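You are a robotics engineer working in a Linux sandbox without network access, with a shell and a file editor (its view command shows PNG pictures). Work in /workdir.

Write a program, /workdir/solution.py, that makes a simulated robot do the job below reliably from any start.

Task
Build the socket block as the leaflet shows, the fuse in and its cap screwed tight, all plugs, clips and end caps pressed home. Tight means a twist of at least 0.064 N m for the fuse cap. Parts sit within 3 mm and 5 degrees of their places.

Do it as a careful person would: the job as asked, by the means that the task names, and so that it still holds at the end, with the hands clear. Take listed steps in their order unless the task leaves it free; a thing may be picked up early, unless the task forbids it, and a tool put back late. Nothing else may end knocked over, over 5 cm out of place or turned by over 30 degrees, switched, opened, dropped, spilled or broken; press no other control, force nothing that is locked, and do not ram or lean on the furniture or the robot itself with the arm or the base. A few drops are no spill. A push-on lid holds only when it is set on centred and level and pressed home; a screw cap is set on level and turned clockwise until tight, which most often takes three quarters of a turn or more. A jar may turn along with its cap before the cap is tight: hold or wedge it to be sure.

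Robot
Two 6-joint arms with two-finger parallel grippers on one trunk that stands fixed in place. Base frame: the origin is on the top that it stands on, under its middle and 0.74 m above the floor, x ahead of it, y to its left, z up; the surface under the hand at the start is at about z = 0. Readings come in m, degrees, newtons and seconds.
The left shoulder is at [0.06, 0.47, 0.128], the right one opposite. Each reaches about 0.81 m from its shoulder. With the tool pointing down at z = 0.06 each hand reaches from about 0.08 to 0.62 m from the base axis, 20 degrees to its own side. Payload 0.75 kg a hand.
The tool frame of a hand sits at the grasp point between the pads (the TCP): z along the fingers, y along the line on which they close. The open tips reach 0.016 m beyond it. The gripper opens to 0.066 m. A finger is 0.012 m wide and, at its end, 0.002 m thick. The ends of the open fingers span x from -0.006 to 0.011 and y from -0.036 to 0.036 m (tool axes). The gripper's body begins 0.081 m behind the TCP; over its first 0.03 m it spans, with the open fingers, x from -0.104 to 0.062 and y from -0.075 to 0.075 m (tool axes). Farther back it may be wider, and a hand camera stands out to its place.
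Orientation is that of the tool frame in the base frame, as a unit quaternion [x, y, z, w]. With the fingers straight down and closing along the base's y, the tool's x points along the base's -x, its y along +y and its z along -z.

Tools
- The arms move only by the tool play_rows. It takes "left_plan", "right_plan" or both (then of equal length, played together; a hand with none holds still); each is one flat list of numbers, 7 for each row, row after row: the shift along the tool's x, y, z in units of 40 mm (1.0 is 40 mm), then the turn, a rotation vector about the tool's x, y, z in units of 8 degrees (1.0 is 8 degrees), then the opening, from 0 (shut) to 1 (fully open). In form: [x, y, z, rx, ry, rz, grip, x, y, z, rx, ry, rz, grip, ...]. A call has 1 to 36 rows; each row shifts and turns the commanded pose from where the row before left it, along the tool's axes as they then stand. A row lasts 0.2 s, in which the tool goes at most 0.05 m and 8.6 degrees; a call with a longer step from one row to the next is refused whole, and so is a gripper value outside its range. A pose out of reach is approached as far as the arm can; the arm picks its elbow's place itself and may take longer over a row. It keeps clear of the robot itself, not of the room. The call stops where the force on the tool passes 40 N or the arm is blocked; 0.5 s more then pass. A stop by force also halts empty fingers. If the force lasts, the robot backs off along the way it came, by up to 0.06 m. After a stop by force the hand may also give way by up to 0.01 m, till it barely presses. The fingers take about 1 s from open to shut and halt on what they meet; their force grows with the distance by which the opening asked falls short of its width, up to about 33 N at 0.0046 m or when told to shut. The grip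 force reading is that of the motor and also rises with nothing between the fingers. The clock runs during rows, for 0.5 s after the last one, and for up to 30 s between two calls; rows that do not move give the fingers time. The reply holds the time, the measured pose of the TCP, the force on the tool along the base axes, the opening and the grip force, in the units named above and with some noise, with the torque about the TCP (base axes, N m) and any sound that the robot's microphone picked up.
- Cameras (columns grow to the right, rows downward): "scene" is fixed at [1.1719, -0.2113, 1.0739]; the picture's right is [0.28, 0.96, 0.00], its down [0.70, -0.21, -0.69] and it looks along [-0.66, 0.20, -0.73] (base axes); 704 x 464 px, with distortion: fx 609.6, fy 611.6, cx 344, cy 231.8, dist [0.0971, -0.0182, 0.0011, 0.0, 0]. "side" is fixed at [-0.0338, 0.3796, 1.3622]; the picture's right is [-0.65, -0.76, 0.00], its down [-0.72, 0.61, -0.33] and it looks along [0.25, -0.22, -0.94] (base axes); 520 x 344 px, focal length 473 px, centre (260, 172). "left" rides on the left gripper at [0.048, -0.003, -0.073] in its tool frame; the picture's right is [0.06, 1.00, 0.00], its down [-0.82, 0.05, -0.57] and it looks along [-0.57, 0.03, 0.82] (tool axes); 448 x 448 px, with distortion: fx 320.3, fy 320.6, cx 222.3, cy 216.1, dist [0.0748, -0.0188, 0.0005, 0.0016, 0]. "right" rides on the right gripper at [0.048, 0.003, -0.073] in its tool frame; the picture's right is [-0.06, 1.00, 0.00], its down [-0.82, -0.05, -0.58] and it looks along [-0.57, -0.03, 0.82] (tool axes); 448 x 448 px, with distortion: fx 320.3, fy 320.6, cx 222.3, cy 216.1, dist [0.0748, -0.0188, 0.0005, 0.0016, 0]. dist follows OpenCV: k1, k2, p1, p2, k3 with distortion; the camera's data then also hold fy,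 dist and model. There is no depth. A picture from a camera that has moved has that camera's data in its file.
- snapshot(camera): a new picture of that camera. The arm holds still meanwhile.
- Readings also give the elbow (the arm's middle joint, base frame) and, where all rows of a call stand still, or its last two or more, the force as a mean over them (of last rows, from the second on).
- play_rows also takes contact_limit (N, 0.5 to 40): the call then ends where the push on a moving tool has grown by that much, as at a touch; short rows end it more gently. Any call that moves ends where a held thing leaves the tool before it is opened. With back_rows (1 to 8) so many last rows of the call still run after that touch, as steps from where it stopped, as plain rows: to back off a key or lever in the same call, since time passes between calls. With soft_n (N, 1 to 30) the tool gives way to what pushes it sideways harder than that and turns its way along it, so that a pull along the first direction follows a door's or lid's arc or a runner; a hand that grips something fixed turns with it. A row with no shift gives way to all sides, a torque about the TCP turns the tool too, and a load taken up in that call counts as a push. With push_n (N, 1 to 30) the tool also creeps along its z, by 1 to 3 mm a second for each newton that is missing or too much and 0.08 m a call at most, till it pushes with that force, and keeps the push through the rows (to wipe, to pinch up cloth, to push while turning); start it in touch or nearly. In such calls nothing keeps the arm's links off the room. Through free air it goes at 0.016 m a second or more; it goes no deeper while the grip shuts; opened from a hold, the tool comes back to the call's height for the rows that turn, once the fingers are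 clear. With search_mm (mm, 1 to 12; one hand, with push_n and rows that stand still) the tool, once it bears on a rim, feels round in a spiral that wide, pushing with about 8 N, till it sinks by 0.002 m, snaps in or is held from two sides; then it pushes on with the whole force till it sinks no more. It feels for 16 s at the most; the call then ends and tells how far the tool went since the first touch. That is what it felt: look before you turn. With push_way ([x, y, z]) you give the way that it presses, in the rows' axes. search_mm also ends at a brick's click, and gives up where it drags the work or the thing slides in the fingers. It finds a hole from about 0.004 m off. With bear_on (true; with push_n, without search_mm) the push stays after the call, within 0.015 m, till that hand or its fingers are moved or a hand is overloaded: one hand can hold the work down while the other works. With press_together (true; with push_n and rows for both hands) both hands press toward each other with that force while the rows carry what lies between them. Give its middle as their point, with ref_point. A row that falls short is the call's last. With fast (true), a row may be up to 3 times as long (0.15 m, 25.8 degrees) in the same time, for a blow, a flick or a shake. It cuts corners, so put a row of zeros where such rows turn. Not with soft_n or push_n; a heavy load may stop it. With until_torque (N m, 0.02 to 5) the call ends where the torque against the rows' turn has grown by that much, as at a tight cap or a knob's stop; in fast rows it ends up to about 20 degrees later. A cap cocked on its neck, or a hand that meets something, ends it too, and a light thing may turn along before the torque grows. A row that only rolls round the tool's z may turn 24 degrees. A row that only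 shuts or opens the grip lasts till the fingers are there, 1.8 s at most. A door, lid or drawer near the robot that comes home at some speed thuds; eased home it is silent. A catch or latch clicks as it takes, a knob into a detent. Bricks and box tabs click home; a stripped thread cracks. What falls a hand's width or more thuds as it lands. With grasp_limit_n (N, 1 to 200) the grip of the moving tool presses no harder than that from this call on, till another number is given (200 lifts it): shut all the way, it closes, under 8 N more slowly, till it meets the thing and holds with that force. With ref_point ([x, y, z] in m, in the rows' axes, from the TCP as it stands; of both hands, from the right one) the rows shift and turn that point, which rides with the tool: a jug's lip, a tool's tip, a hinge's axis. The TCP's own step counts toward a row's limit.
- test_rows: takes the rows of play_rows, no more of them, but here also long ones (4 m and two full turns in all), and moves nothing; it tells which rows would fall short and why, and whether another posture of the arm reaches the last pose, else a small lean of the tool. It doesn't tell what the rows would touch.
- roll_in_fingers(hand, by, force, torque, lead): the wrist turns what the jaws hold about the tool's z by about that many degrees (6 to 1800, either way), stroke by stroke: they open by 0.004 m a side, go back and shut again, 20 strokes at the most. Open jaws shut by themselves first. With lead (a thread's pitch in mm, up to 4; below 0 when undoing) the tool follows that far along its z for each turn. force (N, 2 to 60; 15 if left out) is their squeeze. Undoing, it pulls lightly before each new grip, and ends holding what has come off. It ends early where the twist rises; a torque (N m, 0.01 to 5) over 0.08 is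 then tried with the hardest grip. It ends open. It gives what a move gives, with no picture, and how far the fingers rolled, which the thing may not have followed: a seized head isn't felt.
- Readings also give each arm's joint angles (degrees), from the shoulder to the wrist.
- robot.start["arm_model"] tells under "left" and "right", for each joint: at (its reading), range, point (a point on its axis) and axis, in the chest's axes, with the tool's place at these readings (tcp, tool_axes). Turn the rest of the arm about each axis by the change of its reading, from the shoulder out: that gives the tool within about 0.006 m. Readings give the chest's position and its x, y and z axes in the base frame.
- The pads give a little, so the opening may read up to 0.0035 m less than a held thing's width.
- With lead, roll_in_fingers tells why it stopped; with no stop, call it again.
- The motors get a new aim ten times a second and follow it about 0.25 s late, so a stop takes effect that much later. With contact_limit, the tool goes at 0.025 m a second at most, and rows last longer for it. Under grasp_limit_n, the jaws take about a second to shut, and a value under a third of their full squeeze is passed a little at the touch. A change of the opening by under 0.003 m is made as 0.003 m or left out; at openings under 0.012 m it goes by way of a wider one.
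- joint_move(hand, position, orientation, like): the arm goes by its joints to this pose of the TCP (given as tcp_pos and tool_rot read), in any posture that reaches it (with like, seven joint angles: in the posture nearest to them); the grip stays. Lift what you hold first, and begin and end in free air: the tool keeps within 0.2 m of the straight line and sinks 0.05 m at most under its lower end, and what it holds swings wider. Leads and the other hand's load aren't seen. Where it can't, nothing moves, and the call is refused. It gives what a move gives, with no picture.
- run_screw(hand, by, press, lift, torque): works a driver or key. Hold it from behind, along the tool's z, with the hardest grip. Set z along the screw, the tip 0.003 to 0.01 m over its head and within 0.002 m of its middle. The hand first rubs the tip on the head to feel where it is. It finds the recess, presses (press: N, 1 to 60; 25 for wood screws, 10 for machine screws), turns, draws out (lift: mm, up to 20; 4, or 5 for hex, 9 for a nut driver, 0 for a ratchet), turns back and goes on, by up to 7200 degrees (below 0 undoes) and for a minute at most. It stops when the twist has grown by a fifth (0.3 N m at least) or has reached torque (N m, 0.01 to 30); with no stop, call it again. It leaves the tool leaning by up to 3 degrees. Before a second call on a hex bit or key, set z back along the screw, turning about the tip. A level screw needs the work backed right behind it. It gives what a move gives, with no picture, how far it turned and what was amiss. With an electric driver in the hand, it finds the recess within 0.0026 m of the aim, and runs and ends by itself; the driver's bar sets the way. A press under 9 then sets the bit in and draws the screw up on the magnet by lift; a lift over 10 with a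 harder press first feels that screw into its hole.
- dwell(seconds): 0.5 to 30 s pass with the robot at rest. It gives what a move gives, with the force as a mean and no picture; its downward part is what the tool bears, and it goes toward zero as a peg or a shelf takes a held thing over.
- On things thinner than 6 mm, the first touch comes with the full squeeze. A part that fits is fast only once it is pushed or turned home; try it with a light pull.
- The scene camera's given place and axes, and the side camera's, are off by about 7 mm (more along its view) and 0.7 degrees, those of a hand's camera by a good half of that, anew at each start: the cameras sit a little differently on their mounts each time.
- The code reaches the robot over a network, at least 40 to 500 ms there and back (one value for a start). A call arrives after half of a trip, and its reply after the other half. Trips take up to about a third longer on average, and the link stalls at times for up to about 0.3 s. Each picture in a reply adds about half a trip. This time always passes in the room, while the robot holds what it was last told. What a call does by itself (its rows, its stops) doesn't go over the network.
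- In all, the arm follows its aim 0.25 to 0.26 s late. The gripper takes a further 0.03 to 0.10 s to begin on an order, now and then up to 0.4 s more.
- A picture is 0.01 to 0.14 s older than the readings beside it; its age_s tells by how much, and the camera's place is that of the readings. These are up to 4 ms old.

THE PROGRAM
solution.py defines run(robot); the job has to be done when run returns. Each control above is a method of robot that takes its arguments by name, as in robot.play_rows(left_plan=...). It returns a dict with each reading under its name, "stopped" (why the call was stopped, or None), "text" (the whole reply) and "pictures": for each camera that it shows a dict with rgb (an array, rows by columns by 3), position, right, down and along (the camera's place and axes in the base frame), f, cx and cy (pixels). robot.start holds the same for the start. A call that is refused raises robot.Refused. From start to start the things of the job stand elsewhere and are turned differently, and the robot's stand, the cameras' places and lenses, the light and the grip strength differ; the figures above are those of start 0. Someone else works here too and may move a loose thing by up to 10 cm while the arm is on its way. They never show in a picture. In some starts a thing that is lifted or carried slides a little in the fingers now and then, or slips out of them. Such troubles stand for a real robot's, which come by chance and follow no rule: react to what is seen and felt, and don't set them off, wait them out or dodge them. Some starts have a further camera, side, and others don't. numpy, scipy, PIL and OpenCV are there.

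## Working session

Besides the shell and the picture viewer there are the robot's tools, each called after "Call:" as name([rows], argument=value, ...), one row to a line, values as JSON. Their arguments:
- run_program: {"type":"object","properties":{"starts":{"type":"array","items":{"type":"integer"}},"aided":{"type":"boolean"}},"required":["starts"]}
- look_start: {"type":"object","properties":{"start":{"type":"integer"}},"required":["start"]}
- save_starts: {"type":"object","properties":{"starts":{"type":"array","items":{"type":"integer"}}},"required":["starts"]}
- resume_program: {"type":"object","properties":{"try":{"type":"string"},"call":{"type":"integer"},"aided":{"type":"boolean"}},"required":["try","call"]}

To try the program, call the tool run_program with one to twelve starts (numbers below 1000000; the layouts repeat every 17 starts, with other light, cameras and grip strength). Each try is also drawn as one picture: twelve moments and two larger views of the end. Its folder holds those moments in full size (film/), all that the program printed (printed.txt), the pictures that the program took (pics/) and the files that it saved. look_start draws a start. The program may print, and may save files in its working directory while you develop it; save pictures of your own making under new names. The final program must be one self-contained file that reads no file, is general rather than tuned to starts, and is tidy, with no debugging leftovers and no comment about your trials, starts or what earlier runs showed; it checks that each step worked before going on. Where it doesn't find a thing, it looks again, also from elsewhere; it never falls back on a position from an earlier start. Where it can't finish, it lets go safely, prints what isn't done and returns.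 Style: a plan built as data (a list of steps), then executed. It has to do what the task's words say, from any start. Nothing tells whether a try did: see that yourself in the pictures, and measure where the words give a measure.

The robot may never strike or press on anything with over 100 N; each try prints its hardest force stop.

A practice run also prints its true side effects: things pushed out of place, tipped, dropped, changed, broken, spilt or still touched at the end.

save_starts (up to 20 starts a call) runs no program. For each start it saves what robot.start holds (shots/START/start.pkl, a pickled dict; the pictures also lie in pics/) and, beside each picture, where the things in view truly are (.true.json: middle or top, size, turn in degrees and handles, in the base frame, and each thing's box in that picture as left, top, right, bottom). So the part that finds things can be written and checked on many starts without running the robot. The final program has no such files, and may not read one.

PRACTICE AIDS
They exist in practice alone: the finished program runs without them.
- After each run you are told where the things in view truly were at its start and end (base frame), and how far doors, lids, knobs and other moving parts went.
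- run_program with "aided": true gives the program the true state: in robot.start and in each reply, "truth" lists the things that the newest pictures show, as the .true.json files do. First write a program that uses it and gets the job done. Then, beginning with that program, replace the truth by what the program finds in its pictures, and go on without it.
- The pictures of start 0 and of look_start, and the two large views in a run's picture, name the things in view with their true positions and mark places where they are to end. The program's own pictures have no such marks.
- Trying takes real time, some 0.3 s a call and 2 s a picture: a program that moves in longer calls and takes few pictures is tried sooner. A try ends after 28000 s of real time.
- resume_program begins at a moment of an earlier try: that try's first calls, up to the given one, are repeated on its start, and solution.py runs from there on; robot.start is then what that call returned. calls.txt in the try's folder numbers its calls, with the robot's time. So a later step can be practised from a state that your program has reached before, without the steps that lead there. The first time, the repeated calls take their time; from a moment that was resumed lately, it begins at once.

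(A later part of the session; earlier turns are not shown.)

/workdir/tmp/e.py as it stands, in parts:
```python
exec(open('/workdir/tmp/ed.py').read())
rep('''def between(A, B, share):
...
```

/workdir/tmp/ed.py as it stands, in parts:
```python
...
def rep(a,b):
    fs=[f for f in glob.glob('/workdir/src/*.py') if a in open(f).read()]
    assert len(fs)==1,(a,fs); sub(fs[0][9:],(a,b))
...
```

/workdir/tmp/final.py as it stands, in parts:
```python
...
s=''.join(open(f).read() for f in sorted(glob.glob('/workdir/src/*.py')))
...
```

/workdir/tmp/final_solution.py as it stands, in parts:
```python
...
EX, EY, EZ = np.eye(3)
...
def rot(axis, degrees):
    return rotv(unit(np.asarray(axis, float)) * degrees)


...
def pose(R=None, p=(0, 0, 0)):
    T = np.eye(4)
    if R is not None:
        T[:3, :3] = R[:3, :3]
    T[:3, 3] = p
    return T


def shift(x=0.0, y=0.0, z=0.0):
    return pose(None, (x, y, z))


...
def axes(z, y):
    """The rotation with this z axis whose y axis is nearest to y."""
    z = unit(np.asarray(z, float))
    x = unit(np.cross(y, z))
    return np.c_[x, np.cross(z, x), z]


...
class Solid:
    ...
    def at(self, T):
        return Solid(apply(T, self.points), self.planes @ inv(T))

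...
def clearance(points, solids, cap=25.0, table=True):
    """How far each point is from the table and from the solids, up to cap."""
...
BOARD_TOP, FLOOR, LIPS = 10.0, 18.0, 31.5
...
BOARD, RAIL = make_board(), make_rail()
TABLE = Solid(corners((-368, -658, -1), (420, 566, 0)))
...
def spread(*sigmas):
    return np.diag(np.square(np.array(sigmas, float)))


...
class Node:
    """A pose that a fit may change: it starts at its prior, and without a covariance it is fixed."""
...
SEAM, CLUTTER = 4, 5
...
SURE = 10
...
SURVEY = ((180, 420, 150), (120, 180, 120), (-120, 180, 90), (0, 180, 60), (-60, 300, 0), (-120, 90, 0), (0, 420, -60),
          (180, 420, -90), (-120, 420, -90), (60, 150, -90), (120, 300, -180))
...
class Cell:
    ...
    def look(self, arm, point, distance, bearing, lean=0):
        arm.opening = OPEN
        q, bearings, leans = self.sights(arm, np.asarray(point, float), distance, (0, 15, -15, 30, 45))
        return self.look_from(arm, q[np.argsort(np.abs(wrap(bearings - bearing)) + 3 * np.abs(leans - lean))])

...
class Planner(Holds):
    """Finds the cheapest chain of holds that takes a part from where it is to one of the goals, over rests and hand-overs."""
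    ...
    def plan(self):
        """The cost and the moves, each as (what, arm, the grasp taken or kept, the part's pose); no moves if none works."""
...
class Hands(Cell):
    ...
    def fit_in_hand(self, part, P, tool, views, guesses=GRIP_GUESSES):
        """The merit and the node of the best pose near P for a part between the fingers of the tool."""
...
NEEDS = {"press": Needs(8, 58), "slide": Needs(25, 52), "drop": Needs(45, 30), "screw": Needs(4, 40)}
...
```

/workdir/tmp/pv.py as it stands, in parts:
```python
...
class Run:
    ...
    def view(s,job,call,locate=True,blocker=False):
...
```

```bash
cd /workdir && cat tmp/ed.py; cat tmp/build.py; cat tmp/final.py
```

```text
def sub(p,*pairs):
    p='/workdir/'+p; s=open(p).read()
    for a,b in pairs:
        assert s.count(a)==1,(p,a,s.count(a)); s=s.replace(a,b)
    open(p,'w').write(s)
def between(p,a,b,new):
    p='/workdir/'+p; s=open(p).read(); assert s.count(a)==1,(p,a,s.count(a)); i=s.index(a); j=s.index(b,i+1) if b else len(s)
    open(p,'w').write(s[:i]+new+s[j:])
import glob
def rep(a,b):
    fs=[f for f in glob.glob('/workdir/src/*.py') if a in open(f).read()]
    assert len(fs)==1,(a,fs); sub(fs[0][9:],(a,b))
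def span(a,b,new):
    fs=[f for f in glob.glob('/workdir/src/*.py') if a in open(f).read()]
    assert len(fs)==1,(a,fs); between(fs[0][9:],a,b,new)
import sys,glob
s=''.join(open(f).read() for f in sorted(glob.glob('/workdir/src/*.py')))
for n in sys.argv[1:]: s+='\n\n'+open('/workdir/tmp/'+n).read()
open('/workdir/solution.py','w').write(s); compile(s,'solution.py','exec')
"""strip development lines from src -> tmp/final_solution.py (and solution.py with --install); report unused names"""
import ast,glob,sys,re,builtins
s=''.join(open(f).read() for f in sorted(glob.glob('/workdir/src/*.py')))
tree=ast.parse(s); drop=set()
def dev(n): return isinstance(n,ast.Expr) and isinstance(n.value,ast.Call) and isinstance(n.value.func,ast.Name) and n.value.func.id in('log','shots','note')
for n in ast.walk(tree):
    for field in ('body','orelse','finalbody'):
        b=getattr(n,field,None)
        if isinstance(b,list) and b:
            if all(dev(x) for x in b): print('ONLY LOG in block at',b[0].lineno)
            for x in b:
                if dev(x): drop|=set(range(x.lineno,x.end_lineno+1))
out=''.join(l for i,l in enumerate(s.splitlines(True),1) if i not in drop)
tree=ast.parse(out); compile(out,'solution.py','exec')
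# unused locals / args
for f in ast.walk(tree):
    if isinstance(f,(ast.FunctionDef,)):
        loads={n.id for n in ast.walk(f) if isinstance(n,ast.Name) and isinstance(n.ctx,ast.Load)}
        aug={n.target.id for n in ast.walk(f) if isinstance(n,ast.AugAssign) and isinstance(n.target,ast.Name)}
        stores={n.id for n in ast.walk(f) if isinstance(n,ast.Name) and isinstance(n.ctx,ast.Store)}|{a.arg for a in f.args.args}
        un=stores-loads-aug-{'_','self'}
        if un: print('unused in',f.name,un)
# unused globals, attributes; undefined names
loads={n.id for n in ast.walk(tree) if isinstance(n,ast.Name) and isinstance(n.ctx,ast.Load)}
attrs={n.attr for n in ast.walk(tree) if isinstance(n,ast.Attribute) and isinstance(n.ctx,ast.Load)}
strs={n.value for n in ast.walk(tree) if isinstance(n,ast.Constant) and isinstance(n.value,str)}
top=set()
for n in tree.body:
    if isinstance(n,(ast.FunctionDef,ast.ClassDef)): top.add(n.name)
    elif isinstance(n,ast.Assign): top|={x.id for t in n.targets for x in ast.walk(t) if isinstance(x,ast.Name)}
    elif isinstance(n,(ast.Import,ast.ImportFrom)): top|={a.asname or a.name for a in n.names}
print('unused globals',top-loads-{'run'})
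meths={m.name for c in tree.body if isinstance(c,ast.ClassDef) for m in c.body if isinstance(m,ast.FunctionDef)}
print('unused methods',{m for m in meths-attrs-strs if not m.startswith('__')})
print('unread attributes',{n.attr for n in ast.walk(tree) if isinstance(n,ast.Attribute) and isinstance(n.ctx,ast.Store)}-attrs)
allstores={n.id for n in ast.walk(tree) if isinstance(n,ast.Name) and isinstance(n.ctx,ast.Store)}|{a.arg for a in ast.walk(tree) if isinstance(a,ast.arg)}|{n.name for n in ast.walk(tree) if isinstance(n,(ast.FunctionDef,ast.ExceptHandler)) and n.name}
print('undefined',loads-top-allstores-set(dir(builtins)))
# parameters whose default is never overridden are not checked
L=out.splitlines(); print(len(L),'lines; longest',max(map(len,L)),'; over 140:',sum(len(l)>140 for l in L))
open('/workdir/tmp/final_solution.py','w').write(out)
if '--install' in sys.argv: open('/workdir/solution.py','w').write(out)
```

```bash
cd /workdir && for n in 1189 1254 1292 1452 1723 1771 1773 1927 2101 2247 2349 2393; do sed -n "$((n-3)),$((n+3))p" tmp/final_solution.py; echo -------; done
```

```text
def paint(view, rail, clutter, white):
    """Notes for each pixel what lies behind it on the bare bench, and its balanced colour; returns the balance."""
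    ground = np.full((view.height, view.width), CLUTTER, np.uint8)
    for kind, solids in ((0, [TABLE]), (1, BOARD.solids[:1]), (2, BOARD.solids[1:]), (3, [s.at(rail) for s in RAIL.solids]), (CLUTTER, clutter)):
        for solid in solids:
            silhouette(view, solid, ground, kind)
    sample = view.image[::4, ::4][((ground == 1) & (view.free > 0))[::4, ::4]]
-------
        if e.view.spots is None:
            pixels, depth = e.view.project(SEARCH)
            index = np.flatnonzero(e.view.shows(pixels) & (depth > 50) & (depth < 480))
            e.view.spots = index.astype(np.int32), pixels.reshape(-1, 2)[index].astype(np.float32), float(np.median(np.r_[depth.ravel()[index], 300]))
        index, pixels, depth = e.view.spots
        if len(index):
            blurred = cv2.GaussianBlur(np.dstack([e.map, e.open.astype(np.float32)]), (0, 0), radius * e.view.f[0] / depth)
-------
        ups.append((np.array([np.sqrt(1 - z * z) * np.cos(a), np.sqrt(1 - z * z) * np.sin(a), z]), False))
    for (a, b), tilt in itertools.product(itertools.permutations(np.eye(3), 2), (14, 30)):
        ups.append((np.cos(np.radians(tilt)) * a + np.sin(np.radians(tilt)) * b, False))
    found = [(rot(EZ, yaw) @ axes(up, (0.3, 0.5, 0.8)).T, flat) for up, flat in ups for yaw in (range(0, 180, 10) if flat else range(0, 360, 20))]
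    return np.array([f[0] for f in found]), np.array([f[1] for f in found])


-------
def fuse_guesses(views, solids):
    """Poses in which the fuse may lie or stand on the solids or the table, the likeliest first."""
    plane = np.stack(np.meshgrid(np.arange(-280, 330, 2.0), np.arange(-540, 552, 2.0), 0), -1).reshape(-1, 3)
    places = np.concatenate([level[np.abs(clearance(level, solids, 7) - 3.5) < 1.8] for level in (plane + z * EZ for z in np.arange(3, 70, 2.5))])
    guesses = []
    for rise, top, count, ways in ((0, 0, 8, [rot(EZ, a) @ EX for a in range(0, 180, 15)]), (13, 29, 40, [EZ])):
        pixels = (view.project(places + top * EZ)[0] for view in views)
-------
        self.surveys += 1
        for arm in self.arms:
            self.park(arm.partner)
            views += filter(None, [self.look(arm, (x, y * arm.side, BOARD_TOP), 340, (bearing + aside) * arm.side, -15) for x, y, bearing in SURVEY])
            self.park(arm)
        self.calibrate(views)
        return [self.develop(view) for view in views]
-------
            R = axes(along, flip * np.eye(3)[k])
            length, breadth = (1 / np.abs(R[:, n] / kind.half).max() for n in (2, 0))
            square = angle % 90 == 0
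            depths = {length + 3, length + 6} if k == 2 else {min(d, max(2 * length - 3.5, length + 2)) for d in (10, 17, 25)[:3 - kind.stands]}
            depths |= {SHALLOW} if square and k < 2 and length > 12 else set()
            for depth, aside in itertools.product(depths, (0, breadth - 5.5, 5.5 - breadth) if square and breadth > 8.5 and k < 2 else (0,)):
                place = middle + (depth - length - TIP) * along + (aside - PAD_MIDDLE) * R[:, 0]
-------
            square = angle % 90 == 0
            depths = {length + 3, length + 6} if k == 2 else {min(d, max(2 * length - 3.5, length + 2)) for d in (10, 17, 25)[:3 - kind.stands]}
            depths |= {SHALLOW} if square and k < 2 and length > 12 else set()
            for depth, aside in itertools.product(depths, (0, breadth - 5.5, 5.5 - breadth) if square and breadth > 8.5 and k < 2 else (0,)):
                place = middle + (depth - length - TIP) * along + (aside - PAD_MIDDLE) * R[:, 0]
                cost = 0.1 * max(0, 17 - depth) + 0.04 * abs(aside) + 0.2 * (not square) + 0.15 * max(0, width / 2 - 25)
                cost += (k == 2) + 3 * (depth == SHALLOW and length > 12)
-------
        super().__init__(cell, part, grasps_of(part.kind), goals, needs, later, resting_places(cell, part))
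        abreast, facing = (np.float32(self.T[:, :3, k] @ self.T[:, :3, k].T) for k in (1, 2))
        cost = self.cost.astype(np.float32)
        self.passes = np.array([np.where(facing < 0.3, self.HANDOVER + 0.8 * facing ** 2 + 0.6 * abreast ** 2 + cost[:, None] + cost, np.inf)] * 2)
        self.compared = np.zeros(len(self.T), bool)

    def compare(self, g):
-------
        part, kind = arm.held, arm.held.kind
        misfit = np.abs([width_of(kind, R.T @ part.grasp[:3, :3]) - PAD_GIVE - arm.width for R in kind.lookalikes])
        leads = part.leads + 7 * np.maximum(misfit - misfit.min() - 0.3, 0)
        fits = [self.fit_in_hand(part, P @ pose(R), tool, views) if lead < leads.min() + SURE else None for R, lead in zip(kind.lookalikes, leads)]
        best, leads = weigh(kind, np.array([(pair or fits[leads.argmin()])[0] for pair in fits]) - leads)
        return fits[best], leads

-------
        taker.opening = min(width + 2 * (NARROW + 2), OPEN)
        view = self.meet(giver, place, grasp @ shift(z=-60))
        expected = giver.load
        tries = [Node(shift(*offset) @ expected, spread(2, 2, 2, 1.2, 1.2, 1.2), expected) for offset in (np.zeros(3), *3 * view.pose[:3, :2].T, *-3 * view.pose[:3, :2].T)]
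        for node in tries:
            fit([(view, Node(view.pose), part.kind.shape, node)], (6, 4, 3, 2))
        seen = max(tries, key=lambda n: n.support - 0.4 * n.expected - norm(gap(n.T, expected)[:3]))
-------
    Step("press", "white stick", "data module", seat(12, 0, 43.5, 90)),
]
# The parts, in the order in which they are easiest to tell from one another.
KIT = ("red outlet", "charger module", "data module", "outlet tester", "switch module", "white outlet", "grey outlet", "plug timer", "end cap",
       "end cap", "phone charger", "teal stick", "pink stick", "purple stick", "white stick", "clip", "clip", "fuse cap", "fuse")
TRACK, MOUTH = seat(0, 0, 38, -90), -175.1
# A module's way into the mouth of the rail: its share of the first offset aside, its depth, and its share of the first turn.
-------
        if step.key not in self.chosen:
            parts = [part for part in self.parts if part.name == step.part and part not in self.chosen.values()]
            goals = alike(parts[0].kind, self.home(step))
            costs = [1e3 if part.T is None or len(parts) == 1 else Planner(self, part, goals, NEEDS[step.action]).plan()[0] for part in parts]
            part = self.chosen[step.key] = parts[int(np.argmin(costs))]
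            part.carrier, part.place = self.named(step.carrier), step.place
        return self.chosen[step.key]
-------
```

```bash
cd /workdir && cat > tmp/e1.py <<'EOF'
exec(open('/workdir/tmp/ed.py').read())
rep('''    for kind, solids in ((0, [TABLE]), (1, BOARD.solids[:1]), (2, BOARD.solids[1:]), (3, [s.at(rail) for s in RAIL.solids]), (CLUTTER, clutter)):
''','''    layers = {0: [TABLE], 1: BOARD.solids[:1], 2: BOARD.solids[1:], 3: [s.at(rail) for s in RAIL.solids], CLUTTER: clutter}
    for kind, solids in layers.items():
''')
rep('''            e.view.spots = index.astype(np.int32), pixels.reshape(-1, 2)[index].astype(np.float32), float(np.median(np.r_[depth.ravel()[index], 300]))
''','''            usual = float(np.median(np.r_[depth.ravel()[index], 300]))
            e.view.spots = index.astype(np.int32), pixels.reshape(-1, 2)[index].astype(np.float32), usual
''')
rep('''    found = [(rot(EZ, yaw) @ axes(up, (0.3, 0.5, 0.8)).T, flat) for up, flat in ups for yaw in (range(0, 180, 10) if flat else range(0, 360, 20))]
''','''    found = [(rot(EZ, yaw) @ axes(up, (0.3, 0.5, 0.8)).T, flat)
             for up, flat in ups for yaw in (range(0, 180, 10) if flat else range(0, 360, 20))]
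''')
rep('''    places = np.concatenate([level[np.abs(clearance(level, solids, 7) - 3.5) < 1.8] for level in (plane + z * EZ for z in np.arange(3, 70, 2.5))])
''','''    levels = (plane + z * EZ for z in np.arange(3, 70, 2.5))
    places = np.concatenate([level[np.abs(clearance(level, solids, 7) - 3.5) < 1.8] for level in levels])
''')
rep('''            views += filter(None, [self.look(arm, (x, y * arm.side, BOARD_TOP), 340, (bearing + aside) * arm.side, -15) for x, y, bearing in SURVEY])
''','''            looks = [self.look(arm, (x, y * arm.side, BOARD_TOP), 340, (bearing + aside) * arm.side, -15) for x, y, bearing in SURVEY]
            views += filter(None, looks)
''')
rep('''            depths = {length + 3, length + 6} if k == 2 else {min(d, max(2 * length - 3.5, length + 2)) for d in (10, 17, 25)[:3 - kind.stands]}
''','''            deepest = max(2 * length - 3.5, length + 2)
            depths = {length + 3, length + 6} if k == 2 else {min(d, deepest) for d in (10, 17, 25)[:3 - kind.stands]}
''')
rep('''            for depth, aside in itertools.product(depths, (0, breadth - 5.5, 5.5 - breadth) if square and breadth > 8.5 and k < 2 else (0,)):
''','''            asides = (0, breadth - 5.5, 5.5 - breadth) if square and breadth > 8.5 and k < 2 else (0,)
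            for depth, aside in itertools.product(depths, asides):
''')
rep('''        self.passes = np.array([np.where(facing < 0.3, self.HANDOVER + 0.8 * facing ** 2 + 0.6 * abreast ** 2 + cost[:, None] + cost, np.inf)] * 2)
''','''        passing = self.HANDOVER + 0.8 * facing ** 2 + 0.6 * abreast ** 2 + cost[:, None] + cost
        self.passes = np.array([np.where(facing < 0.3, passing, np.inf)] * 2)
''')
rep('''        fits = [self.fit_in_hand(part, P @ pose(R), tool, views) if lead < leads.min() + SURE else None for R, lead in zip(kind.lookalikes, leads)]
''','''        fits = [self.fit_in_hand(part, P @ pose(R), tool, views) if lead < leads.min() + SURE else None
                for R, lead in zip(kind.lookalikes, leads)]
''')
rep('''        tries = [Node(shift(*offset) @ expected, spread(2, 2, 2, 1.2, 1.2, 1.2), expected) for offset in (np.zeros(3), *3 * view.pose[:3, :2].T, *-3 * view.pose[:3, :2].T)]
''','''        offsets = (np.zeros(3), *3 * view.pose[:3, :2].T, *-3 * view.pose[:3, :2].T)
        tries = [Node(shift(*offset) @ expected, spread(2, 2, 2, 1.2, 1.2, 1.2), expected) for offset in offsets]
''')
rep('''KIT = ("red outlet", "charger module", "data module", "outlet tester", "switch module", "white outlet", "grey outlet", "plug timer", "end cap",
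       "end cap", "phone charger", "teal stick", "pink stick", "purple stick", "white stick", "clip", "clip", "fuse cap", "fuse")
''','''KIT = ("red outlet", "charger module", "data module", "outlet tester", "switch module", "white outlet", "grey outlet", "plug timer",
       "end cap", "end cap", "phone charger", "teal stick", "pink stick", "purple stick", "white stick", "clip", "clip", "fuse cap", "fuse")
''')
rep('''            costs = [1e3 if part.T is None or len(parts) == 1 else Planner(self, part, goals, NEEDS[step.action]).plan()[0] for part in parts]
''','''            costs = [1e3 if part.T is None or len(parts) == 1 else Planner(self, part, goals, NEEDS[step.action]).plan()[0]
                     for part in parts]
''')
EOF
python3 tmp/e1.py && python3 tmp/final.py && grep -n "CLUTTER =" src/*.py; grep -n "CLUTTER" src/*.py | head; python3 tmp/build.py dev.py x_b.py; cat tmp/dev.py tmp/x_b.py
```

```text
unused globals set()
unused methods set()
unread attributes set()
undefined set()
2862 lines; longest 140 ; over 140: 0
src/g_find.py:27:SEAM, CLUTTER = 4, 5
src/g_find.py:27:SEAM, CLUTTER = 4, 5
src/g_find.py:75:    ground = np.full((view.height, view.width), CLUTTER, np.uint8)
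src/g_find.py:76:    layers = {0: [TABLE], 1: BOARD.solids[:1], 2: BOARD.solids[1:], 3: [s.at(rail) for s in RAIL.solids], CLUTTER: clutter}
src/g_find.py:91:        ground[burnt & ((ground == 0) | (ground == 2)) & (view.balance[1] < 0.86)] = CLUTTER
src/g_find.py:95:    view.ground = np.where((cv2.morphologyEx(ground, cv2.MORPH_GRADIENT, np.ones((3, 3))) > 0) & (ground != CLUTTER), SEAM, ground)
# ---- development helpers (not part of the final program)
import pickle,time,os,sys,io
np.set_printoptions(precision=2,suppress=True,linewidth=170)
LOG=open('log.txt','w'); CALLS=[0]; TRACE=[]
def log(*a): print(f'[{CALLS[0]}]',*a,file=LOG,flush=True)
class Spy:
    def __init__(s,r): s.r=r; s.start=r.start; s.Refused=r.Refused
    def __getattr__(s,n):
        f=getattr(s.r,n)
        def g(**k):
            CALLS[0]+=1; out=f(**k); s.last=out
            return out
        return g
_take=Arm.take
_hear=Arm.hear
def hear(self,reply):
    _hear(self,reply)
    if reply.get('heard') and self.index==0: log('HEARD',reply['heard'])
Arm.hear=hear
def take(self,reply):
  try: return _take(self,reply)
  finally:
    TRACE.append(dict(call=CALLS[0],hand=self.hand,q=self.q,other=self.partner.q,centre=self.centre,slack=self.slack,t=reply['time'],F=reply[self.hand+'_ft_force'],M=reply[self.hand+'_moment'],w=self.width,g=reply[self.hand+'_gripper_force'],stopped=reply.get('stopped')))
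Arm.take=take
_send=Arm.send
def send(self,commands,**k):
    out=_send(self,commands,**k); TRACE[-1]['cmd']=self.chain.inverse(self.command); return out
Arm.send=send
class P(pickle.Pickler):
    def persistent_id(s,o):
        if isinstance(o,Spy): return 'robot'
        if isinstance(o,Kind): return [k for k,v in KINDS.items() if v is o][0]
    def reducer_override(s,o):
        if isinstance(o,type) and globals().get(o.__name__) is o and o.__module__==Arm.__module__: return eval,('__import__("builtins").GL["%s"]'%o.__name__,)
        return NotImplemented
import builtins; builtins.GL=globals()
def save(obj,name):
    with open(name+'.pkl','wb') as f: P(f).dump((CALLS[0],obj))
    return name
def load(path,robot):
    u=pickle.Unpickler(open(path,'rb')); u.persistent_load=lambda i: robot if i=='robot' else KINDS[i]
    CALLS[0],obj=u.load(); return obj

N=[0]
def note(**k): TRACE[-1].update(k)
def shots(name,views,bodies=()):
    for view in views:
        im=cv2.resize(np.uint8(255*(np.clip(view.image,0,255)/255)**0.7)[:,:,::-1],None,fx=1.5,fy=1.5)
        for sh,T in bodies:
            for p in Trace(view,view.pose,sh,T).pixels: cv2.circle(im,tuple(int(x) for x in np.round(((p+0.5)*1.5-0.5)*4)),4,(0,255,0),-1,cv2.LINE_AA,2)
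        cv2.imwrite(f'v{CALLS[0]:04d}_{N[0]%10}_{name}.jpg',im); N[0]+=1
Sighting.__repr__=lambda s:f'<fill {s.fill:.2f} edges {s.edges:.2f}/{s.node.expected:.0f} q {s.quality:.2f} lead {np.min(getattr(s,"leads",[0,0])[1:],initial=99):.0f}>'
Node.__repr__=lambda s:f'<cam {s.share:.2f}/{s.expected:.0f} {"ok" if getattr(s,"trusted",0) else "UNTRUSTED"} {getattr(s,"surprise",0):.1f}>'
def guarded(f):
    def run(robot):
        import traceback
        try: f(Spy(robot))
        except BaseException: log(traceback.format_exc()); raise
        finally: pickle.dump(TRACE,open('trace.pkl','wb')); log('end; robot time',TRACE[-1]['t'] if TRACE else 0,'cpu',round(time.process_time()))
    return run

def truth(job,*names):
    for t in job.robot.last.get('truth') or []:
        if any(n==t.get('name') for n in names): log('   TRUTH',{k:v for k,v in t.items() if k not in ('box','size','size_m')})
def steps(job,ks):
    import traceback
    done=[]
    for k in ks:
        step=PLAN[k]
        log('=== step',k,step.part,'t',TRACE[-1]['t'],time.strftime('%H:%M:%S'))
        try:
            trouble=job.perform(step)
            if not trouble: done.append(step); job.mend(done)
        except Exception:
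            log(traceback.format_exc()); trouble='crash'
        save(job,f's{k}')
        if trouble:
            log('FAILED',step.part,trouble)
            if step.action=='slide': break
            try:
                job.recover()
                for a in job.arms:
                    if a.held: job.set_aside(a)
            except Exception:
                log(traceback.format_exc()); break
    return done
def begin(robot):
    job=Job(robot); log('base',job.calibration.base[:3,3]); job.find_loose()
    for p in job.parts: log('found',p.name,None if p.T is None else p.T[:3,3])
    save(job,'s_'); return job
run=guarded(run)
```

```bash
cd /workdir && cat tmp/x_b.py; echo; cat src/k_job.py
```

```text
run=guarded(run)



# ---------------------------------------------------------------- the job

NEEDS = {"press": Needs(8, 58), "slide": Needs(25, 52), "drop": Needs(45, 30), "screw": Needs(4, 40)}


class Step(collections.namedtuple("Step", "action part carrier place aside clear", defaults=(None, None, 0.0, 12.0))):
    """One step: place is the part's final pose in its carrier's frame; it comes from clear above, and from aside along the rail."""

    @property
    def key(self):
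        return self.part, self.place[1, 3]


def seat(x, y, z, yaw):
    return shift(x, y, z) @ turn(EZ, yaw)


MODULES = ("switch module", "white outlet", "grey outlet", "red outlet", "charger module", "data module")
PLAN = [
    Step("find", "kit"),
    Step("press", "end cap", "rail", seat(0, 160.3, 33.9, 90), 2.5, 14),
    *(Step("slide", name, "rail", seat(0, 125 - 50 * k, 38, -90)) for k, name in enumerate(MODULES)),
    Step("press", "end cap", "rail", seat(0, -160.3, 33.9, 90), -2.5, 14),
    Step("drop", "fuse", "switch module", FUSE_SEATED),
    Step("screw", "fuse cap", "switch module", seat(10.2, 0, 30, 0)),
    Step("press", "clip", "rail", seat(47, 75, 27.9, 90)),
    Step("press", "clip", "rail", seat(47, -75, 27.9, 90)),
    Step("press", "outlet tester", "white outlet", seat(0, 0, 41, 90)),
    Step("press", "plug timer", "grey outlet", seat(0, 0, 37.1, 90)),
    Step("press", "phone charger", "red outlet", seat(0, 0, 38.8, 90)),
    Step("press", "purple stick", "charger module", seat(-12, 0, 40.3, 90)),
    Step("press", "pink stick", "charger module", seat(12, 0, 37.4, 90)),
    Step("press", "teal stick", "data module", seat(-12, 0, 39.5, 90)),
    Step("press", "white stick", "data module", seat(12, 0, 43.5, 90)),
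]
# The parts, in the order in which they are easiest to tell from one another.
KIT = ("red outlet", "charger module", "data module", "outlet tester", "switch module", "white outlet", "grey outlet", "plug timer",
       "end cap", "end cap", "phone charger", "teal stick", "pink stick", "purple stick", "white stick", "clip", "clip", "fuse cap", "fuse")
TRACK, MOUTH = seat(0, 0, 38, -90), -175.1
# A module's way into the mouth of the rail: its share of the first offset aside, its depth, and its share of the first turn.
WAY_IN = ((1, 2, 1), (-0.8, 3.5, 1), (-0.8, 6, 0.45), (-0.4, 10, 0), (0, 14, 0))
ON_TRACK, IN_SEAT = spread(1.0, 2.0, 0.3, 0.3, 0.3, 1.2), spread(1.5, 1.5, 2.5, 2, 2, 2)
MISSES = np.stack(np.meshgrid(np.arange(-4, 4.1, 0.2), np.arange(-4, 4.1, 0.2), indexing="ij"), -1)
CAP_GRASP = pose(DOWN, (0, 0, 14.2)) @ shift(x=-1.5)
# The twist in N m that the wrist must read for the cap to count as tight, the joint's own friction included.
TIGHT = 0.135
WIGGLE = np.array([(0, 0, 0, 1.5 * np.cos(a), 0.6 * np.sin(a), 1.5 * np.sin(a)) for a in np.arange(8) * np.pi / 2] + [np.zeros(6)])


def alike(kind, T):
    """The poses that are the same as T to this kind of part."""
    return [T @ turn(EZ, spin) @ pose(S) for S in kind.same for spin in (range(0, 360, 30) if kind.is_round else (0,))]


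def nearest(kind, T, other):
    """The pose that is the same as T to this kind of part, and turned most like another."""
    T = min(alike(kind, T), key=lambda A: norm(gap(A, other)[3:]))
    return T @ turn(EZ, heading((inv(T) @ other)[:3, 0])) if kind.is_round else T


class Job(Hands):
    """The steps of the leaflet. Each action looks how far its step has got, and does what is left."""

    def __init__(self, robot):
        super().__init__(robot)
        self.parts = [Part(name) for name in KIT]
        self.named("fuse").T = FUSE_STORED
        self.chosen, self.pops, self.unheard = {}, 0, 0

    def named(self, name):
        return next((part for part in self.parts if part.name == name), None)

    def home(self, step):
        return (self.rail if step.carrier == "rail" else self.named(step.carrier).T) @ step.place

    def choose(self, step):
        """The part for a step: of the loose ones of its kind, the one that is easiest to bring."""
        if step.key not in self.chosen:
            parts = [part for part in self.parts if part.name == step.part and part not in self.chosen.values()]
            goals = alike(parts[0].kind, self.home(step))
            costs = [1e3 if part.T is None or len(parts) == 1 else Planner(self, part, goals, NEEDS[step.action]).plan()[0]
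                     for part in parts]
            part = self.chosen[step.key] = parts[int(np.argmin(costs))]
            part.carrier, part.place = self.named(step.carrier), step.place
        return self.chosen[step.key]

    def error(self, step):
        """How far a step's part is from its home: across, in height, and in turn; and the whole step to it."""
        part = self.choose(step)
        error = gap(part.T, nearest(part.kind, self.home(step), part.T))
        return norm(error[:2]), error[2], norm(error[3:]), error

    def is_in(self, step, P):
        """Whether the tip of the step's part is in its slot with the part at this pose."""
        kind = KINDS[step.part]
        tip, home = (0, 0, -kind.half[2] - kind.tip * (not kind.is_round)), nearest(kind, self.home(step), P)
        error = apply(P, tip) - apply(home, tip)
        return norm(error[:2]) < 5.5 - 2 * kind.is_round and -4 < error[2] < 0.72 * kind.tip and norm(gap(P, home)[3:]) < 25

    def recall(self, step):
        """The step's part; one that was lost is searched for, and may turn out to be in its place."""
        part = self.choose(step)
        if part.T is None and self.holder(part) is None:
            self.observe(part)
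            _, height, turned, error = self.error(step)
            if part.kind.stands:
                part.placed = abs(error[0]) < 3.5 and abs(height) < 3 and turned < 8 and MOUTH < part.T[1, 3] < 135
            else:
                part.placed = self.is_in(step, part.T)
        return part

    def refit(self, part, views):
        """Fits a part that sits in the block to pictures; returns whether they show it."""
        foot = shift(z=-part.kind.half[2])
        if part.kind.stands:
            y = (part.place if part.fast else inv(self.rail) @ part.T)[1, 3]
            cov, starts = ON_TRACK, [self.rail @ shift(y=y + dy) @ TRACK for dy in ((0, -1.5, 1.5) if part.fast else (0, -3.5, 3.5, -7, 7))]
        else:
            cov, starts = IN_SEAT, [shift(0, y, z) @ part.T for y, z in ((0, 0), (0, 4), (0, -4), (3, 0), (-3, 0))]
        evidences, blockers = self.evidence(part, views)

        def best(poses):
            return max((Sighting(part.kind, T, evidences, blockers, (6, 4, 3, 2), cov).node for T in poses),
                       key=lambda node: node.support - node.expected * (0.4 + 0.008 * norm(gap(node.T, starts[0])[:3])))

        found = best(starts)
        if found.share < 0.8 and not part.kind.stands:
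            leaning = best([part.T @ foot @ turn(axis, lean) @ inv(foot) for axis in (EX, EY) for lean in (-18, -9, 9, 18)])
            found = leaning if leaning.share > found.share + 0.1 else found
        log("measure", part.name, gap(found.T, part.T), f"edges {found.share:.2f}/{found.expected:.0f}", "at", (inv(self.rail) @ found.T)[:3, 3], f"{heading(found.T[:3, 0]):.1f}", "rail", gap(self.rail, np.eye(4))[[0, 1, 5]])
        shots("measure", views, [(part.kind.shape, found.T)])
        if found.share < 0.62 or part.fast and norm(gap(found.T @ foot, starts[0] @ foot)[:2]) > 4:
            return False
        change = found.T @ inv(part.T)
        for other in self.resting():
            if other is part or other.placed and other.carrier is part:
                other.T = change @ other.T
        return True

    def measure(self, part):
        """Looks at a part that sits in the block, from more sides if need be; returns whether it is there."""
        point = part.T[:3, 3]
        for views in self.circle(point, 190, (-50, 50, 0, 110, -150)):
            rays = [view.pose[:3, 3] - point for view in views]
            if max(angle_between(a, b) for a in rays for b in rays) > 18 and self.refit(part, views):
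                return True
        return False

    def check(self, step):
        """Measures how far a placed part is from its home; raises if it is neither seen there nor known to be fast."""
        part = self.choose(step)
        if not self.measure(part) and not part.fast:
            part.lose(part.T)
            raise Trouble(f"the {part.name} is not in its place")
        log("RESULT", part.name, part.fast, self.error(step)[3])
        return self.error(step)

    def find(self, _):
        """Surveys the table until the whole kit is found; what stays hidden is sought again when its turn comes."""
        for _ in range(3):
            missing = [part for part in self.parts if part.T is None]
            if missing:
                self.find_all(missing, self.survey())
            log("missing", [part.name for part in self.parts if part.T is None])

    def aim(self, step):
        """Brings a part over its home and measures it there with both cameras; returns the arm and the part's goal."""
        part = self.choose(step)
        if part.carrier and self.holder(part) is None:
            self.measure(part.carrier)
        for _ in range(3):
            arm, goal = self.fetch(part, alike(part.kind, self.home(step)), NEEDS[step.action])
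            self.carry(arm, shift(z=part.kind.tip + step.clear) @ goal)
            views = self.watch(arm)
            self.inspect(arm, views, exact=True)
            if part.carrier:
                self.refit(part.carrier, views)
            goal = nearest(part.kind, self.home(step), arm.load)
            if norm(gap(goal, arm.load)[3:]) < 25 and not np.isnan(arm.solve(goal @ part.grasp)).any():
                return arm, goal
        raise Trouble(f"the {part.name} does not come to lie right in a hand")

    def enter(self, arm, T, forces, aside=0.0):
        """Feels for the opening over the tool's pose T, and raises if there is none; the part comes down from aside."""
        chance, part, snaps = np.exp(-0.5 * (MISSES ** 2).sum(-1) / 0.8 ** 2), arm.held, arm.sounds["snap"]
        depth = part.kind.tip
        arm.follow(arm.line(shift(0, aside, gap(arm.tool, T)[2]) @ T, 10))
        arm.follow(arm.line(shift(0, aside, depth + 3) @ T, 10))
        for _ in range(10):
            best = np.unravel_index(cv2.GaussianBlur(chance, (0, 0), 3).argmax(), chance.shape)
            rim = shift(*MISSES[best], depth) @ T
            if not arm.settle(shift(z=1.8) @ rim, 0.4, 6, (1, 1, 3)):
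                break
            log("  hover", MISSES[best], gap(arm.tool, shift(z=depth) @ T))
            for k, force in enumerate(forces):
                arm.follow([arm.solve(shift(z=min(gap(arm.tool, rim)[2], 0.5) - 1.5) @ rim)], force=-force * EZ)
                error = gap(arm.tool, shift(z=depth) @ T)
                log("  feel", force, error, arm.reply[arm.hand + "_ft_force"])
                if error[2] < -max(2.8, 0.3 * depth * (not part.kind.is_round)) or arm.sounds["snap"] > snaps:
                    return
                if k >= 3 and error[2] > -1.5:
                    break
            chance *= 1 - 0.85 * np.exp(-0.5 * ((MISSES - error[:2]) ** 2).sum(-1) / 0.6 ** 2)
            arm.follow(arm.line(shift(z=2.5 - error[2]) @ arm.tool), force=np.zeros(3))
            self.check_grasp(arm)
        part.leads *= 0.3
        raise Trouble(f"the {part.name} finds no way into its place")

    def push(self, arm, T, heard, limit=34):
        """Presses straight down to the tool's pose T, harder wherever it sticks, until a snap adds to the sounds heard."""
        T, force, relief = pose(T, (*arm.tool[:2, 3], T[2, 3])), 10.0, np.zeros(3)
        for _ in range(18):
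            before = gap(arm.tool, T)
            drift = before[:3] * (1, 1, 0)
            if (arm.sounds - heard)["snap"] or force > limit or before[2] < -3 or norm(drift) > 3.2:
                break
            q = arm.solve(shift(z=before[2]) @ T)
            back = -3 * unit(drift) * max(norm(drift) - 0.5, 0)
            if arm.bear_down(q + WIGGLE if force > 23 else [q], back + relief - force * EZ):
                break
            felt = self.calibration.base[:3, :3] @ arm.reply[arm.hand + "_ft_force"]
            log("  push", round(force), gap(arm.tool, T), felt, relief[:2], f"bend {q[2]:.0f}")
            relief += 0.6 * felt * (1, 1, 0) * (norm(felt) > 29) * np.clip(1 - 6 / norm(felt[:2]), 0, 1)
            force += 3.3 * (before[2] - gap(arm.tool, T)[2] < 2)
        arm.follow([arm.q], force=-5 * EZ)

    def tamp(self, step, limit):
        """Presses on a part that stands in its place with the shut fingertips."""
        part = self.choose(step)
        top = part.T[:3, 3] + part.kind.shape.hi[:, 2].max() * EZ
        yaws, leans = np.array(list(itertools.product(range(0, 360, 15), (0, 15, -15)))).T
        tools = np.array([pose(R, top) for R in spins(2, yaws) @ spins(1, leans) @ DOWN]) @ shift(-PAD_MIDDLE, 0, -TIP)
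        ends = shift(z=-max(self.error(step)[1], 0)) @ tools
        room = room_of(ends, np.zeros(len(ends)), 0.0, self.obstacles(but=[part]))
        q = np.array([arm.solve(shift(z=20) @ tools) for arm in self.arms])
        cost = posture_cost(q) + strain(q, NEEDS["press"]) + np.abs(leans) / 6 + np.where(room > 0.5, 0.5 * np.maximum(6 - room, 0), np.inf)
        if not np.isfinite(cost.min()):
            raise Trouble(f"no hand can press the {part.name} home")
        a, k = np.unravel_index(cost.argmin(), cost.shape)
        arm = self.arms[a]
        self.park(arm.partner)
        arm.grip(0)
        self.travel(arm, q[a, k], 2)
        self.glance(arm)
        heard = arm.sounds.copy()
        arm.follow(arm.line(shift(z=3) @ tools[k]))
        arm.settle(shift(z=2) @ tools[k], 0.5, 5, (1, 1, 3))
        arm.follow(arm.line(shift(z=-0.5) @ tools[k]), force=-3 * EZ)
        log("tamp", part.name, arm.hand, gap(arm.tool, tools[k]))
        self.push(arm, ends[k], heard, limit)
        self.withdraw(arm)

    def press_again(self, step, limit):
        """Takes hold of a part that stands in its place, sets it upright and presses it."""
        part = self.choose(step)
        goal = nearest(part.kind, self.home(step), part.T)
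        arm = self.retake(part, goal, NEEDS["press"])
        heard, error = arm.sounds.copy(), gap(arm.load, goal)
        if norm(error[3:]) > 4:
            arm.follow(arm.line(shift(z=error[2]) @ goal @ part.grasp), force=-3 * EZ)
        self.push(arm, goal @ part.grasp, heard, limit)
        log("pressed again", part.name, error, gap(arm.load, goal))
        self.release(arm)

    def insert(self, step):
        """Presses a part into its slot and lets go, as a pull would lift the light rail; raises if it is seen outside."""
        arm, goal = self.aim(step)
        part, heard = arm.held, arm.sounds.copy()
        self.enter(arm, goal @ part.grasp, (0, 2, 4, 7, 10, 13), step.aside)
        self.push(arm, goal @ part.grasp, heard)
        log("pressed", part.name, dict(arm.sounds - heard), gap(arm.load, goal))
        if not (arm.sounds - heard)["snap"]:
            self.inspect(arm, [self.glance(a) for a in (arm, arm.partner) if not a.parked], exact=True)
            log("seen", gap(arm.load, nearest(part.kind, self.home(step), arm.load)))
            if not self.is_in(step, arm.load):
                raise Trouble(f"the {part.name} does not go in")
        part.placed, part.retries = True, 0
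        self.release(arm)
        part.fast = (arm.sounds - heard)["snap"] > (arm.sounds - heard)["pop"]

    def press(self, step):
        """A part is home when it was heard to snap in, or has stood a second push, and is seen upright and down."""
        part, ear = self.recall(step), self.arms[0]
        if not part.placed:
            self.insert(step)
        while part.placed:
            across, height, turned, _ = self.check(step)
            if part.carrier and across > 2 and self.measure(part.carrier):
                _, height, turned, _ = self.check(step)
            slack = min(part.retries, 2)
            if turned < 6 + slack and (height < 2.2 + slack if part.fast else height < 1.6 and slack):
                part.fast = True
                return
            if part.retries >= 4 or not (part.fast or self.is_in(step, part.T)):
                part.placed = part.fast
                break
            part.retries, snaps = part.retries + 1, ear.snaps
            remedy = self.press_again if part.retries % 2 or turned > 6 else self.tamp
            remedy(step, 21 if height < 1.6 else 34)
            part.fast = ear.snaps > snaps or part.fast and ear.snaps == snaps
        raise Trouble(f"the {part.name} does not go home")

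    def drop(self, step):
        part = self.recall(step)
        if not part.placed:
            arm, goal = self.aim(step)
            T = goal @ part.grasp
            self.enter(arm, T, (0, 1, 2, 3, 3, 3))
            for height, force in itertools.product((12, 0), (1, 2, 3, None)):
                error = gap(arm.tool, shift(z=height) @ T)
                log("  sink", force, error)
                if norm(error[:2]) > 2.5 or force is None and error[2] > 2.5:
                    raise Trouble(f"the {part.name} does not go in")
                if force and error[2] > 2:
                    arm.follow(arm.line(shift(z=height) @ T, 4), force=-force * EZ)
            part.placed = True
            self.release(arm)
            part.T = goal
        self.measure(part.carrier)
        across, height, _, _ = self.check(step)
        if across > 3 or abs(height) > 3:
            part.lose(part.T)
            raise Trouble(f"the {part.name} is not down in its holder")
        part.fast = True

    def orbit(self, arm, home, degrees, force=None):
        """Turns the tool clockwise round the cap's axis; returns the twist that the wrist is left with, in N m."""
        part = arm.held
        P = shift(z=max(arm.load[2, 3] - home[2, 3] - 0.5 * (force is not None), -0.5)) @ nearest(part.kind, home, arm.load)
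        tools = [P @ turn(EZ, -a) @ part.grasp for a in np.linspace(0, degrees, int(abs(degrees) / 7) + 2)[1:]]
        if arm.follow(self.calibration.solve(arm, np.array(tools)), 2, force):
            raise Trouble(f"the {arm.hand} hand met something")
        return -arm.reading[:3, 2] @ arm.reply[arm.hand + "_moment"]

    def stroke(self, arm, home, way):
        """Turns the cap as far as the wrist rolls, clockwise if way is 1, and grips it anew; returns whether it was tight."""
        part, taut = arm.held, [False]
        while way * arm.q[5] < 135 + 25 * taut[-1]:
            degrees = way * (6 if taut[-1] else 20)
            twist = self.orbit(arm, home, degrees, -2 * EZ)
            log("  twist", round(twist, 2), gap(arm.load, home)[:3])
            part.turned += degrees
            taut.append(way > 0 and twist > TIGHT)
            if sum(taut[-4:]) >= 3:
                return True
        arm.relax()
        P = shift(z=np.clip(arm.load[2, 3] - home[2, 3], 0, 3)) @ nearest(part.kind, home, arm.tool @ inv(CAP_GRASP))
        arm.grip(arm.width + 9)
        part.grasp = CAP_GRASP
        arm.follow(arm.line(P @ CAP_GRASP))
        self.orbit(arm, home, -150 * way - arm.q[5])
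        P = pose(nearest(part.kind, home, arm.load), P[:3, 3])
        arm.settle(P @ CAP_GRASP, 0.6)
        arm.grip(0)
        part.grasp = pinched(part.kind, inv(P) @ arm.tool)
        return False

    def set_on(self, step):
        """Sets the cap level on its neck; returns the arm that holds it."""
        arm, goal = self.aim(step)
        T = goal @ arm.held.grasp
        arm.follow(arm.line(shift(z=9) @ T, 5))
        arm.settle(shift(z=7) @ T, 0.4, 8, (1, 1, 3))
        for force in (0, 2, 4):
            arm.follow(arm.line(T, 3), force=-force * EZ)
        log("set on", gap(arm.load, goal))
        if gap(arm.load, goal)[2] > 6:
            arm.held.leads *= 0.3
            raise Trouble(f"the {arm.held.name} does not go on its neck")
        arm.held.placed, arm.held.turned = True, 0
        return arm

    def screw(self, step):
        part = self.recall(step)
        if part.placed:
            self.check(step)
        arm = self.retake(part, part.T, NEEDS["screw"]) if part.placed else self.set_on(step)
        try:
            tight = any(self.stroke(arm, self.home(step), 1) for _ in range(8))
        except Slip:
            part.T, part.placed = shift(z=1) @ self.home(step), True
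            raise
        if not tight or part.turned < 270:
            for _ in range(2 if tight else 5):
                self.stroke(arm, self.home(step), -1)
            part.placed = False
            raise Trouble(f"the {part.name} does not take its thread")
        arm.relax()
        self.release(arm)
        part.T, part.fast, part.retries = self.home(step), True, part.retries + 1
        self.measure(part.carrier)
        across, height, _, _ = self.check(step)
        if max(across - 0.8, height) > 1.2 + part.retries:
            raise Trouble(f"the {part.name} is not down on its neck")

    def retake(self, part, goal, needs, later=None):
        """Takes a part that sits in the block in a grasp that serves up to the goal; returns the arm."""
        cost, arm, grasp = Holds(self, part, grasps_of(part.kind), [goal], needs, later).direct()
        log("direct", cost, arm.hand)
        if not np.isfinite(cost):
            raise Trouble(f"no hand can take hold of the {part.name}")
        self.take(arm, part, grasp)
        return arm

    def along(self, arm):
        """Where the module in the hand is, across the rail and along it."""
        return (inv(self.rail) @ arm.load)[:2, 3]

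    def on_rail(self, arm, x, y, z=-0.5, yaw=0.0):
        """The tool's pose for the module in the hand to be there, turned about the middle of its front."""
        front = arm.held.kind.half[0]
        return self.rail @ shift(x, y + front, z) @ turn(EZ, yaw) @ shift(y=-front) @ TRACK @ arm.held.grasp

    def advance(self, arm, x, y, force, yaw=0.0):
        """Slides the module in the hand over the floor of the rail; returns by how much it lags."""
        way = np.sign(y - self.along(arm)[1])
        stopped = arm.follow(arm.line(self.on_rail(arm, x, y, yaw=yaw), 7), 1, way * force * EY - 1.5 * EZ)
        log("  slide to", round(y, 1), round(x, 1), force, gap(arm.tool, self.on_rail(arm, x, y, 0, yaw)), arm.reply[arm.hand + "_ft_force"])
        if stopped or gap(arm.tool, self.on_rail(arm, x, y, 0))[2] > 4:
            raise Trouble(f"the {arm.held.name} is jammed")
        return way * (y - self.along(arm)[1])

    def regrasp(self, arm):
        """Lets the module lie down flat on the pad, and takes it anew, with the fingertips well above the rail's lips."""
        part = arm.held
        arm.relax()
        arm.grip(arm.width + 6)
        rise = LIPS + 9.5 - min(solid.lo[2] for solid in arm.solids())
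        if rise > 1.5:
            arm.follow(arm.line(shift(z=rise) @ arm.tool))
        level = self.rail @ shift(*self.along(arm)) @ turn(EZ, heading((inv(self.rail) @ arm.load)[:3, 1])) @ TRACK
        evidences, blockers = self.evidence(part, [self.glance(arm)])
        found = max((Sighting(part.kind, shift(x, y) @ level, evidences, blockers, (8, 5, 3, 2), spread(2, 2, 0.1, 0.1, 0.1, 2))
                     for x, y in ((0, 0), (2, 0), (-2, 0), (0, 2), (0, -2))), key=lambda sighting: sighting.merit)
        arm.grip(0)
        log("regrasp", found, gap(inv(pinched(part.kind, inv(found.T) @ arm.tool)), inv(part.grasp)), f"width {arm.width:.1f}", "rail", gap(self.rail, np.eye(4))[[0, 1, 5]], f"bend {arm.q[2]:.0f}")
        part.grasp = pinched(part.kind, inv(found.T) @ arm.tool)

    def thread(self, arm):
        """Leads the module under the rail's lips with one corner first, draws it against that side and turns it straight."""
        part = arm.held
        for side in (-1, 1, -1, 1):
            x, yaw = -4 * side, 7 * side
            if self.along(arm)[1] > MOUTH - 4:
                self.advance(arm, self.along(arm)[0], MOUTH - 5, 0.5)
            arm.follow(arm.line(self.on_rail(arm, x, MOUTH - 7, 2, yaw)))
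            arm.settle(self.on_rail(arm, x, MOUTH - 6, 1.5, yaw), 0.6, 4, (1, 2, 2))
            for force in (0.5, 2, 3):
                if gap(arm.tool, self.on_rail(arm, x, MOUTH, 0))[2] > 0.3:
                    arm.follow(arm.line(self.on_rail(arm, x, MOUTH - 5, -1, yaw)), force=-force * EZ)
            log("  on pad", round(x, 1), gap(arm.tool, self.on_rail(arm, x, MOUTH, 0, yaw)))
            if all(self.advance(arm, across * x, MOUTH + along, 0.5, turned * yaw) < 5.2 for across, along, turned in WAY_IN):
                return
        self.advance(arm, self.along(arm)[0], MOUTH - 8, 0.5)
        part.placed = False
        self.release(arm)
        raise Trouble(f"the {part.name} does not go under the rail's lips")

    def shove(self, arm, end):
        """Slides the module in the hand along the rail, as far towards the end as the arm goes with ease, and lets it go."""
        stops = np.linspace(self.along(arm)[1], end, 60)
        tools = np.array([self.on_rail(arm, 0, y) for y in stops])
        bends = np.nan_to_num(arm.solve(np.array([tools, tools @ shift(z=-30)]))[..., 2]).min(0)
        end = end if bends.min() > min(28, bends[0] - 2) else stops[np.cumsum(bends < min(34, bends[0] - 1)) == 0][-1]
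        force = 1.0
        while force < 4.3 and self.along(arm)[1] < end - 0.8:
            here = self.along(arm)[1]
            lag = self.advance(arm, 0, min(end, here + (12 if here < MOUTH + 35 else 25)), force)
            if lag > 8:
                break
            force += 0.7 * (lag > 3.5 or end - here < 4.5)
        arm.relax()
        self.release(arm)

    def slide(self, step):
        part, end = self.recall(step), step.place[1, 3] + 1
        for _ in range(6):
            if part.placed:
                lag = 1 - self.check(step)[3][1]
                if lag < 1.7:
                    part.fast = True
                    return
                arm = self.retake(part, shift(y=min(lag, 60)) @ part.T, NEEDS["slide"], self.home(step))
            else:
                arm, entry = self.fetch(part, [self.rail @ shift(y=MOUTH - 9) @ TRACK], NEEDS["slide"], self.home(step))
                self.lower(arm, entry)
                part.placed = True
                self.regrasp(arm)
            if self.along(arm)[1] < MOUTH + 5:
                self.thread(arm)
            self.shove(arm, end)
        raise Trouble(f"the {part.name} does not slide home")

    def recover(self):
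        """Lifts the hands clear after a step went wrong; what is in its place is let go first."""
        for arm in sorted(self.arms, key=lambda a: -a.tool[2, 3]):
            if arm.held is not None and arm.held.placed:
                self.release(arm)
            elif not arm.parked and arm.tool[2, 3] < 130:
                arm.follow(arm.line(shift(z=30) @ arm.tool, 6), force=np.zeros(3))

    def perform(self, step):
        """Tries a step until it is done; returns what stands in its way if it cannot be."""
        failures, trouble = 0, None
        for _ in range(20):
            try:
                if trouble:
                    self.recover()
                for arm in self.arms:
                    if arm.held is not None and failures in (3, 5):
                        self.set_aside(arm)
                getattr(self, step.action)(step)
                return None
            except Exception as caught:
                log("TROUBLE", repr(caught), "" if isinstance(caught, Trouble) else __import__("traceback").format_exc())
                trouble = caught
                failures += not isinstance(caught, Slip)
            if failures == 8:
                break
        return trouble

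    def mend(self, done):
        """After a pop that no snap has followed, looks the pressed parts over, and then presses them again one by one."""
        ear, pressed = self.arms[0], [step for step in done[::-1] if step.action == "press"]
        popped, self.pops = ear.sounds["pop"] > self.pops, ear.sounds["pop"]
        suspects = sorted(pressed, key=lambda step: step is not done[-1] and step.part != "end cap")
        for trusted, step in itertools.product((True, False), suspects):
            if popped and ear.snaps + self.unheard < len(pressed):
                log("MEND", step.part, trusted, dict(ear.sounds))
                part = self.choose(step)
                part.fast, part.retries = trusted, 0
                trouble = self.perform(step)
                if trouble:
                    return trouble
        self.unheard = len(pressed) - ear.snaps
        return None

    def clear(self):
        """Leaves what the hands hold on the table, and takes them away from the block."""
            self.recover()
        for arm in self.arms:
            if arm.held is not None:
                    self.set_aside(arm)
        for arm in self.arms:
                self.park(arm)


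def run(robot):
    job = Job(robot)
    for k, step in enumerate(PLAN):
        log("=== step", k - 1, step.part, "t", job.arms[0].reply["time"])
        trouble = job.perform(step) or job.mend(PLAN[:k + 1])
        log("saved", save(job, f"s{k - 1}"), dict(job.arms[0].sounds))
        if trouble:
            log("FAILED", step.part, trouble)
            job.clear()
            print(f"Stopped because {trouble}. Not done:", ", ".join(f"{left.action} {left.part}" for left in PLAN[k:]))
            return
    job.clear()
    print("The socket block is built.")
```

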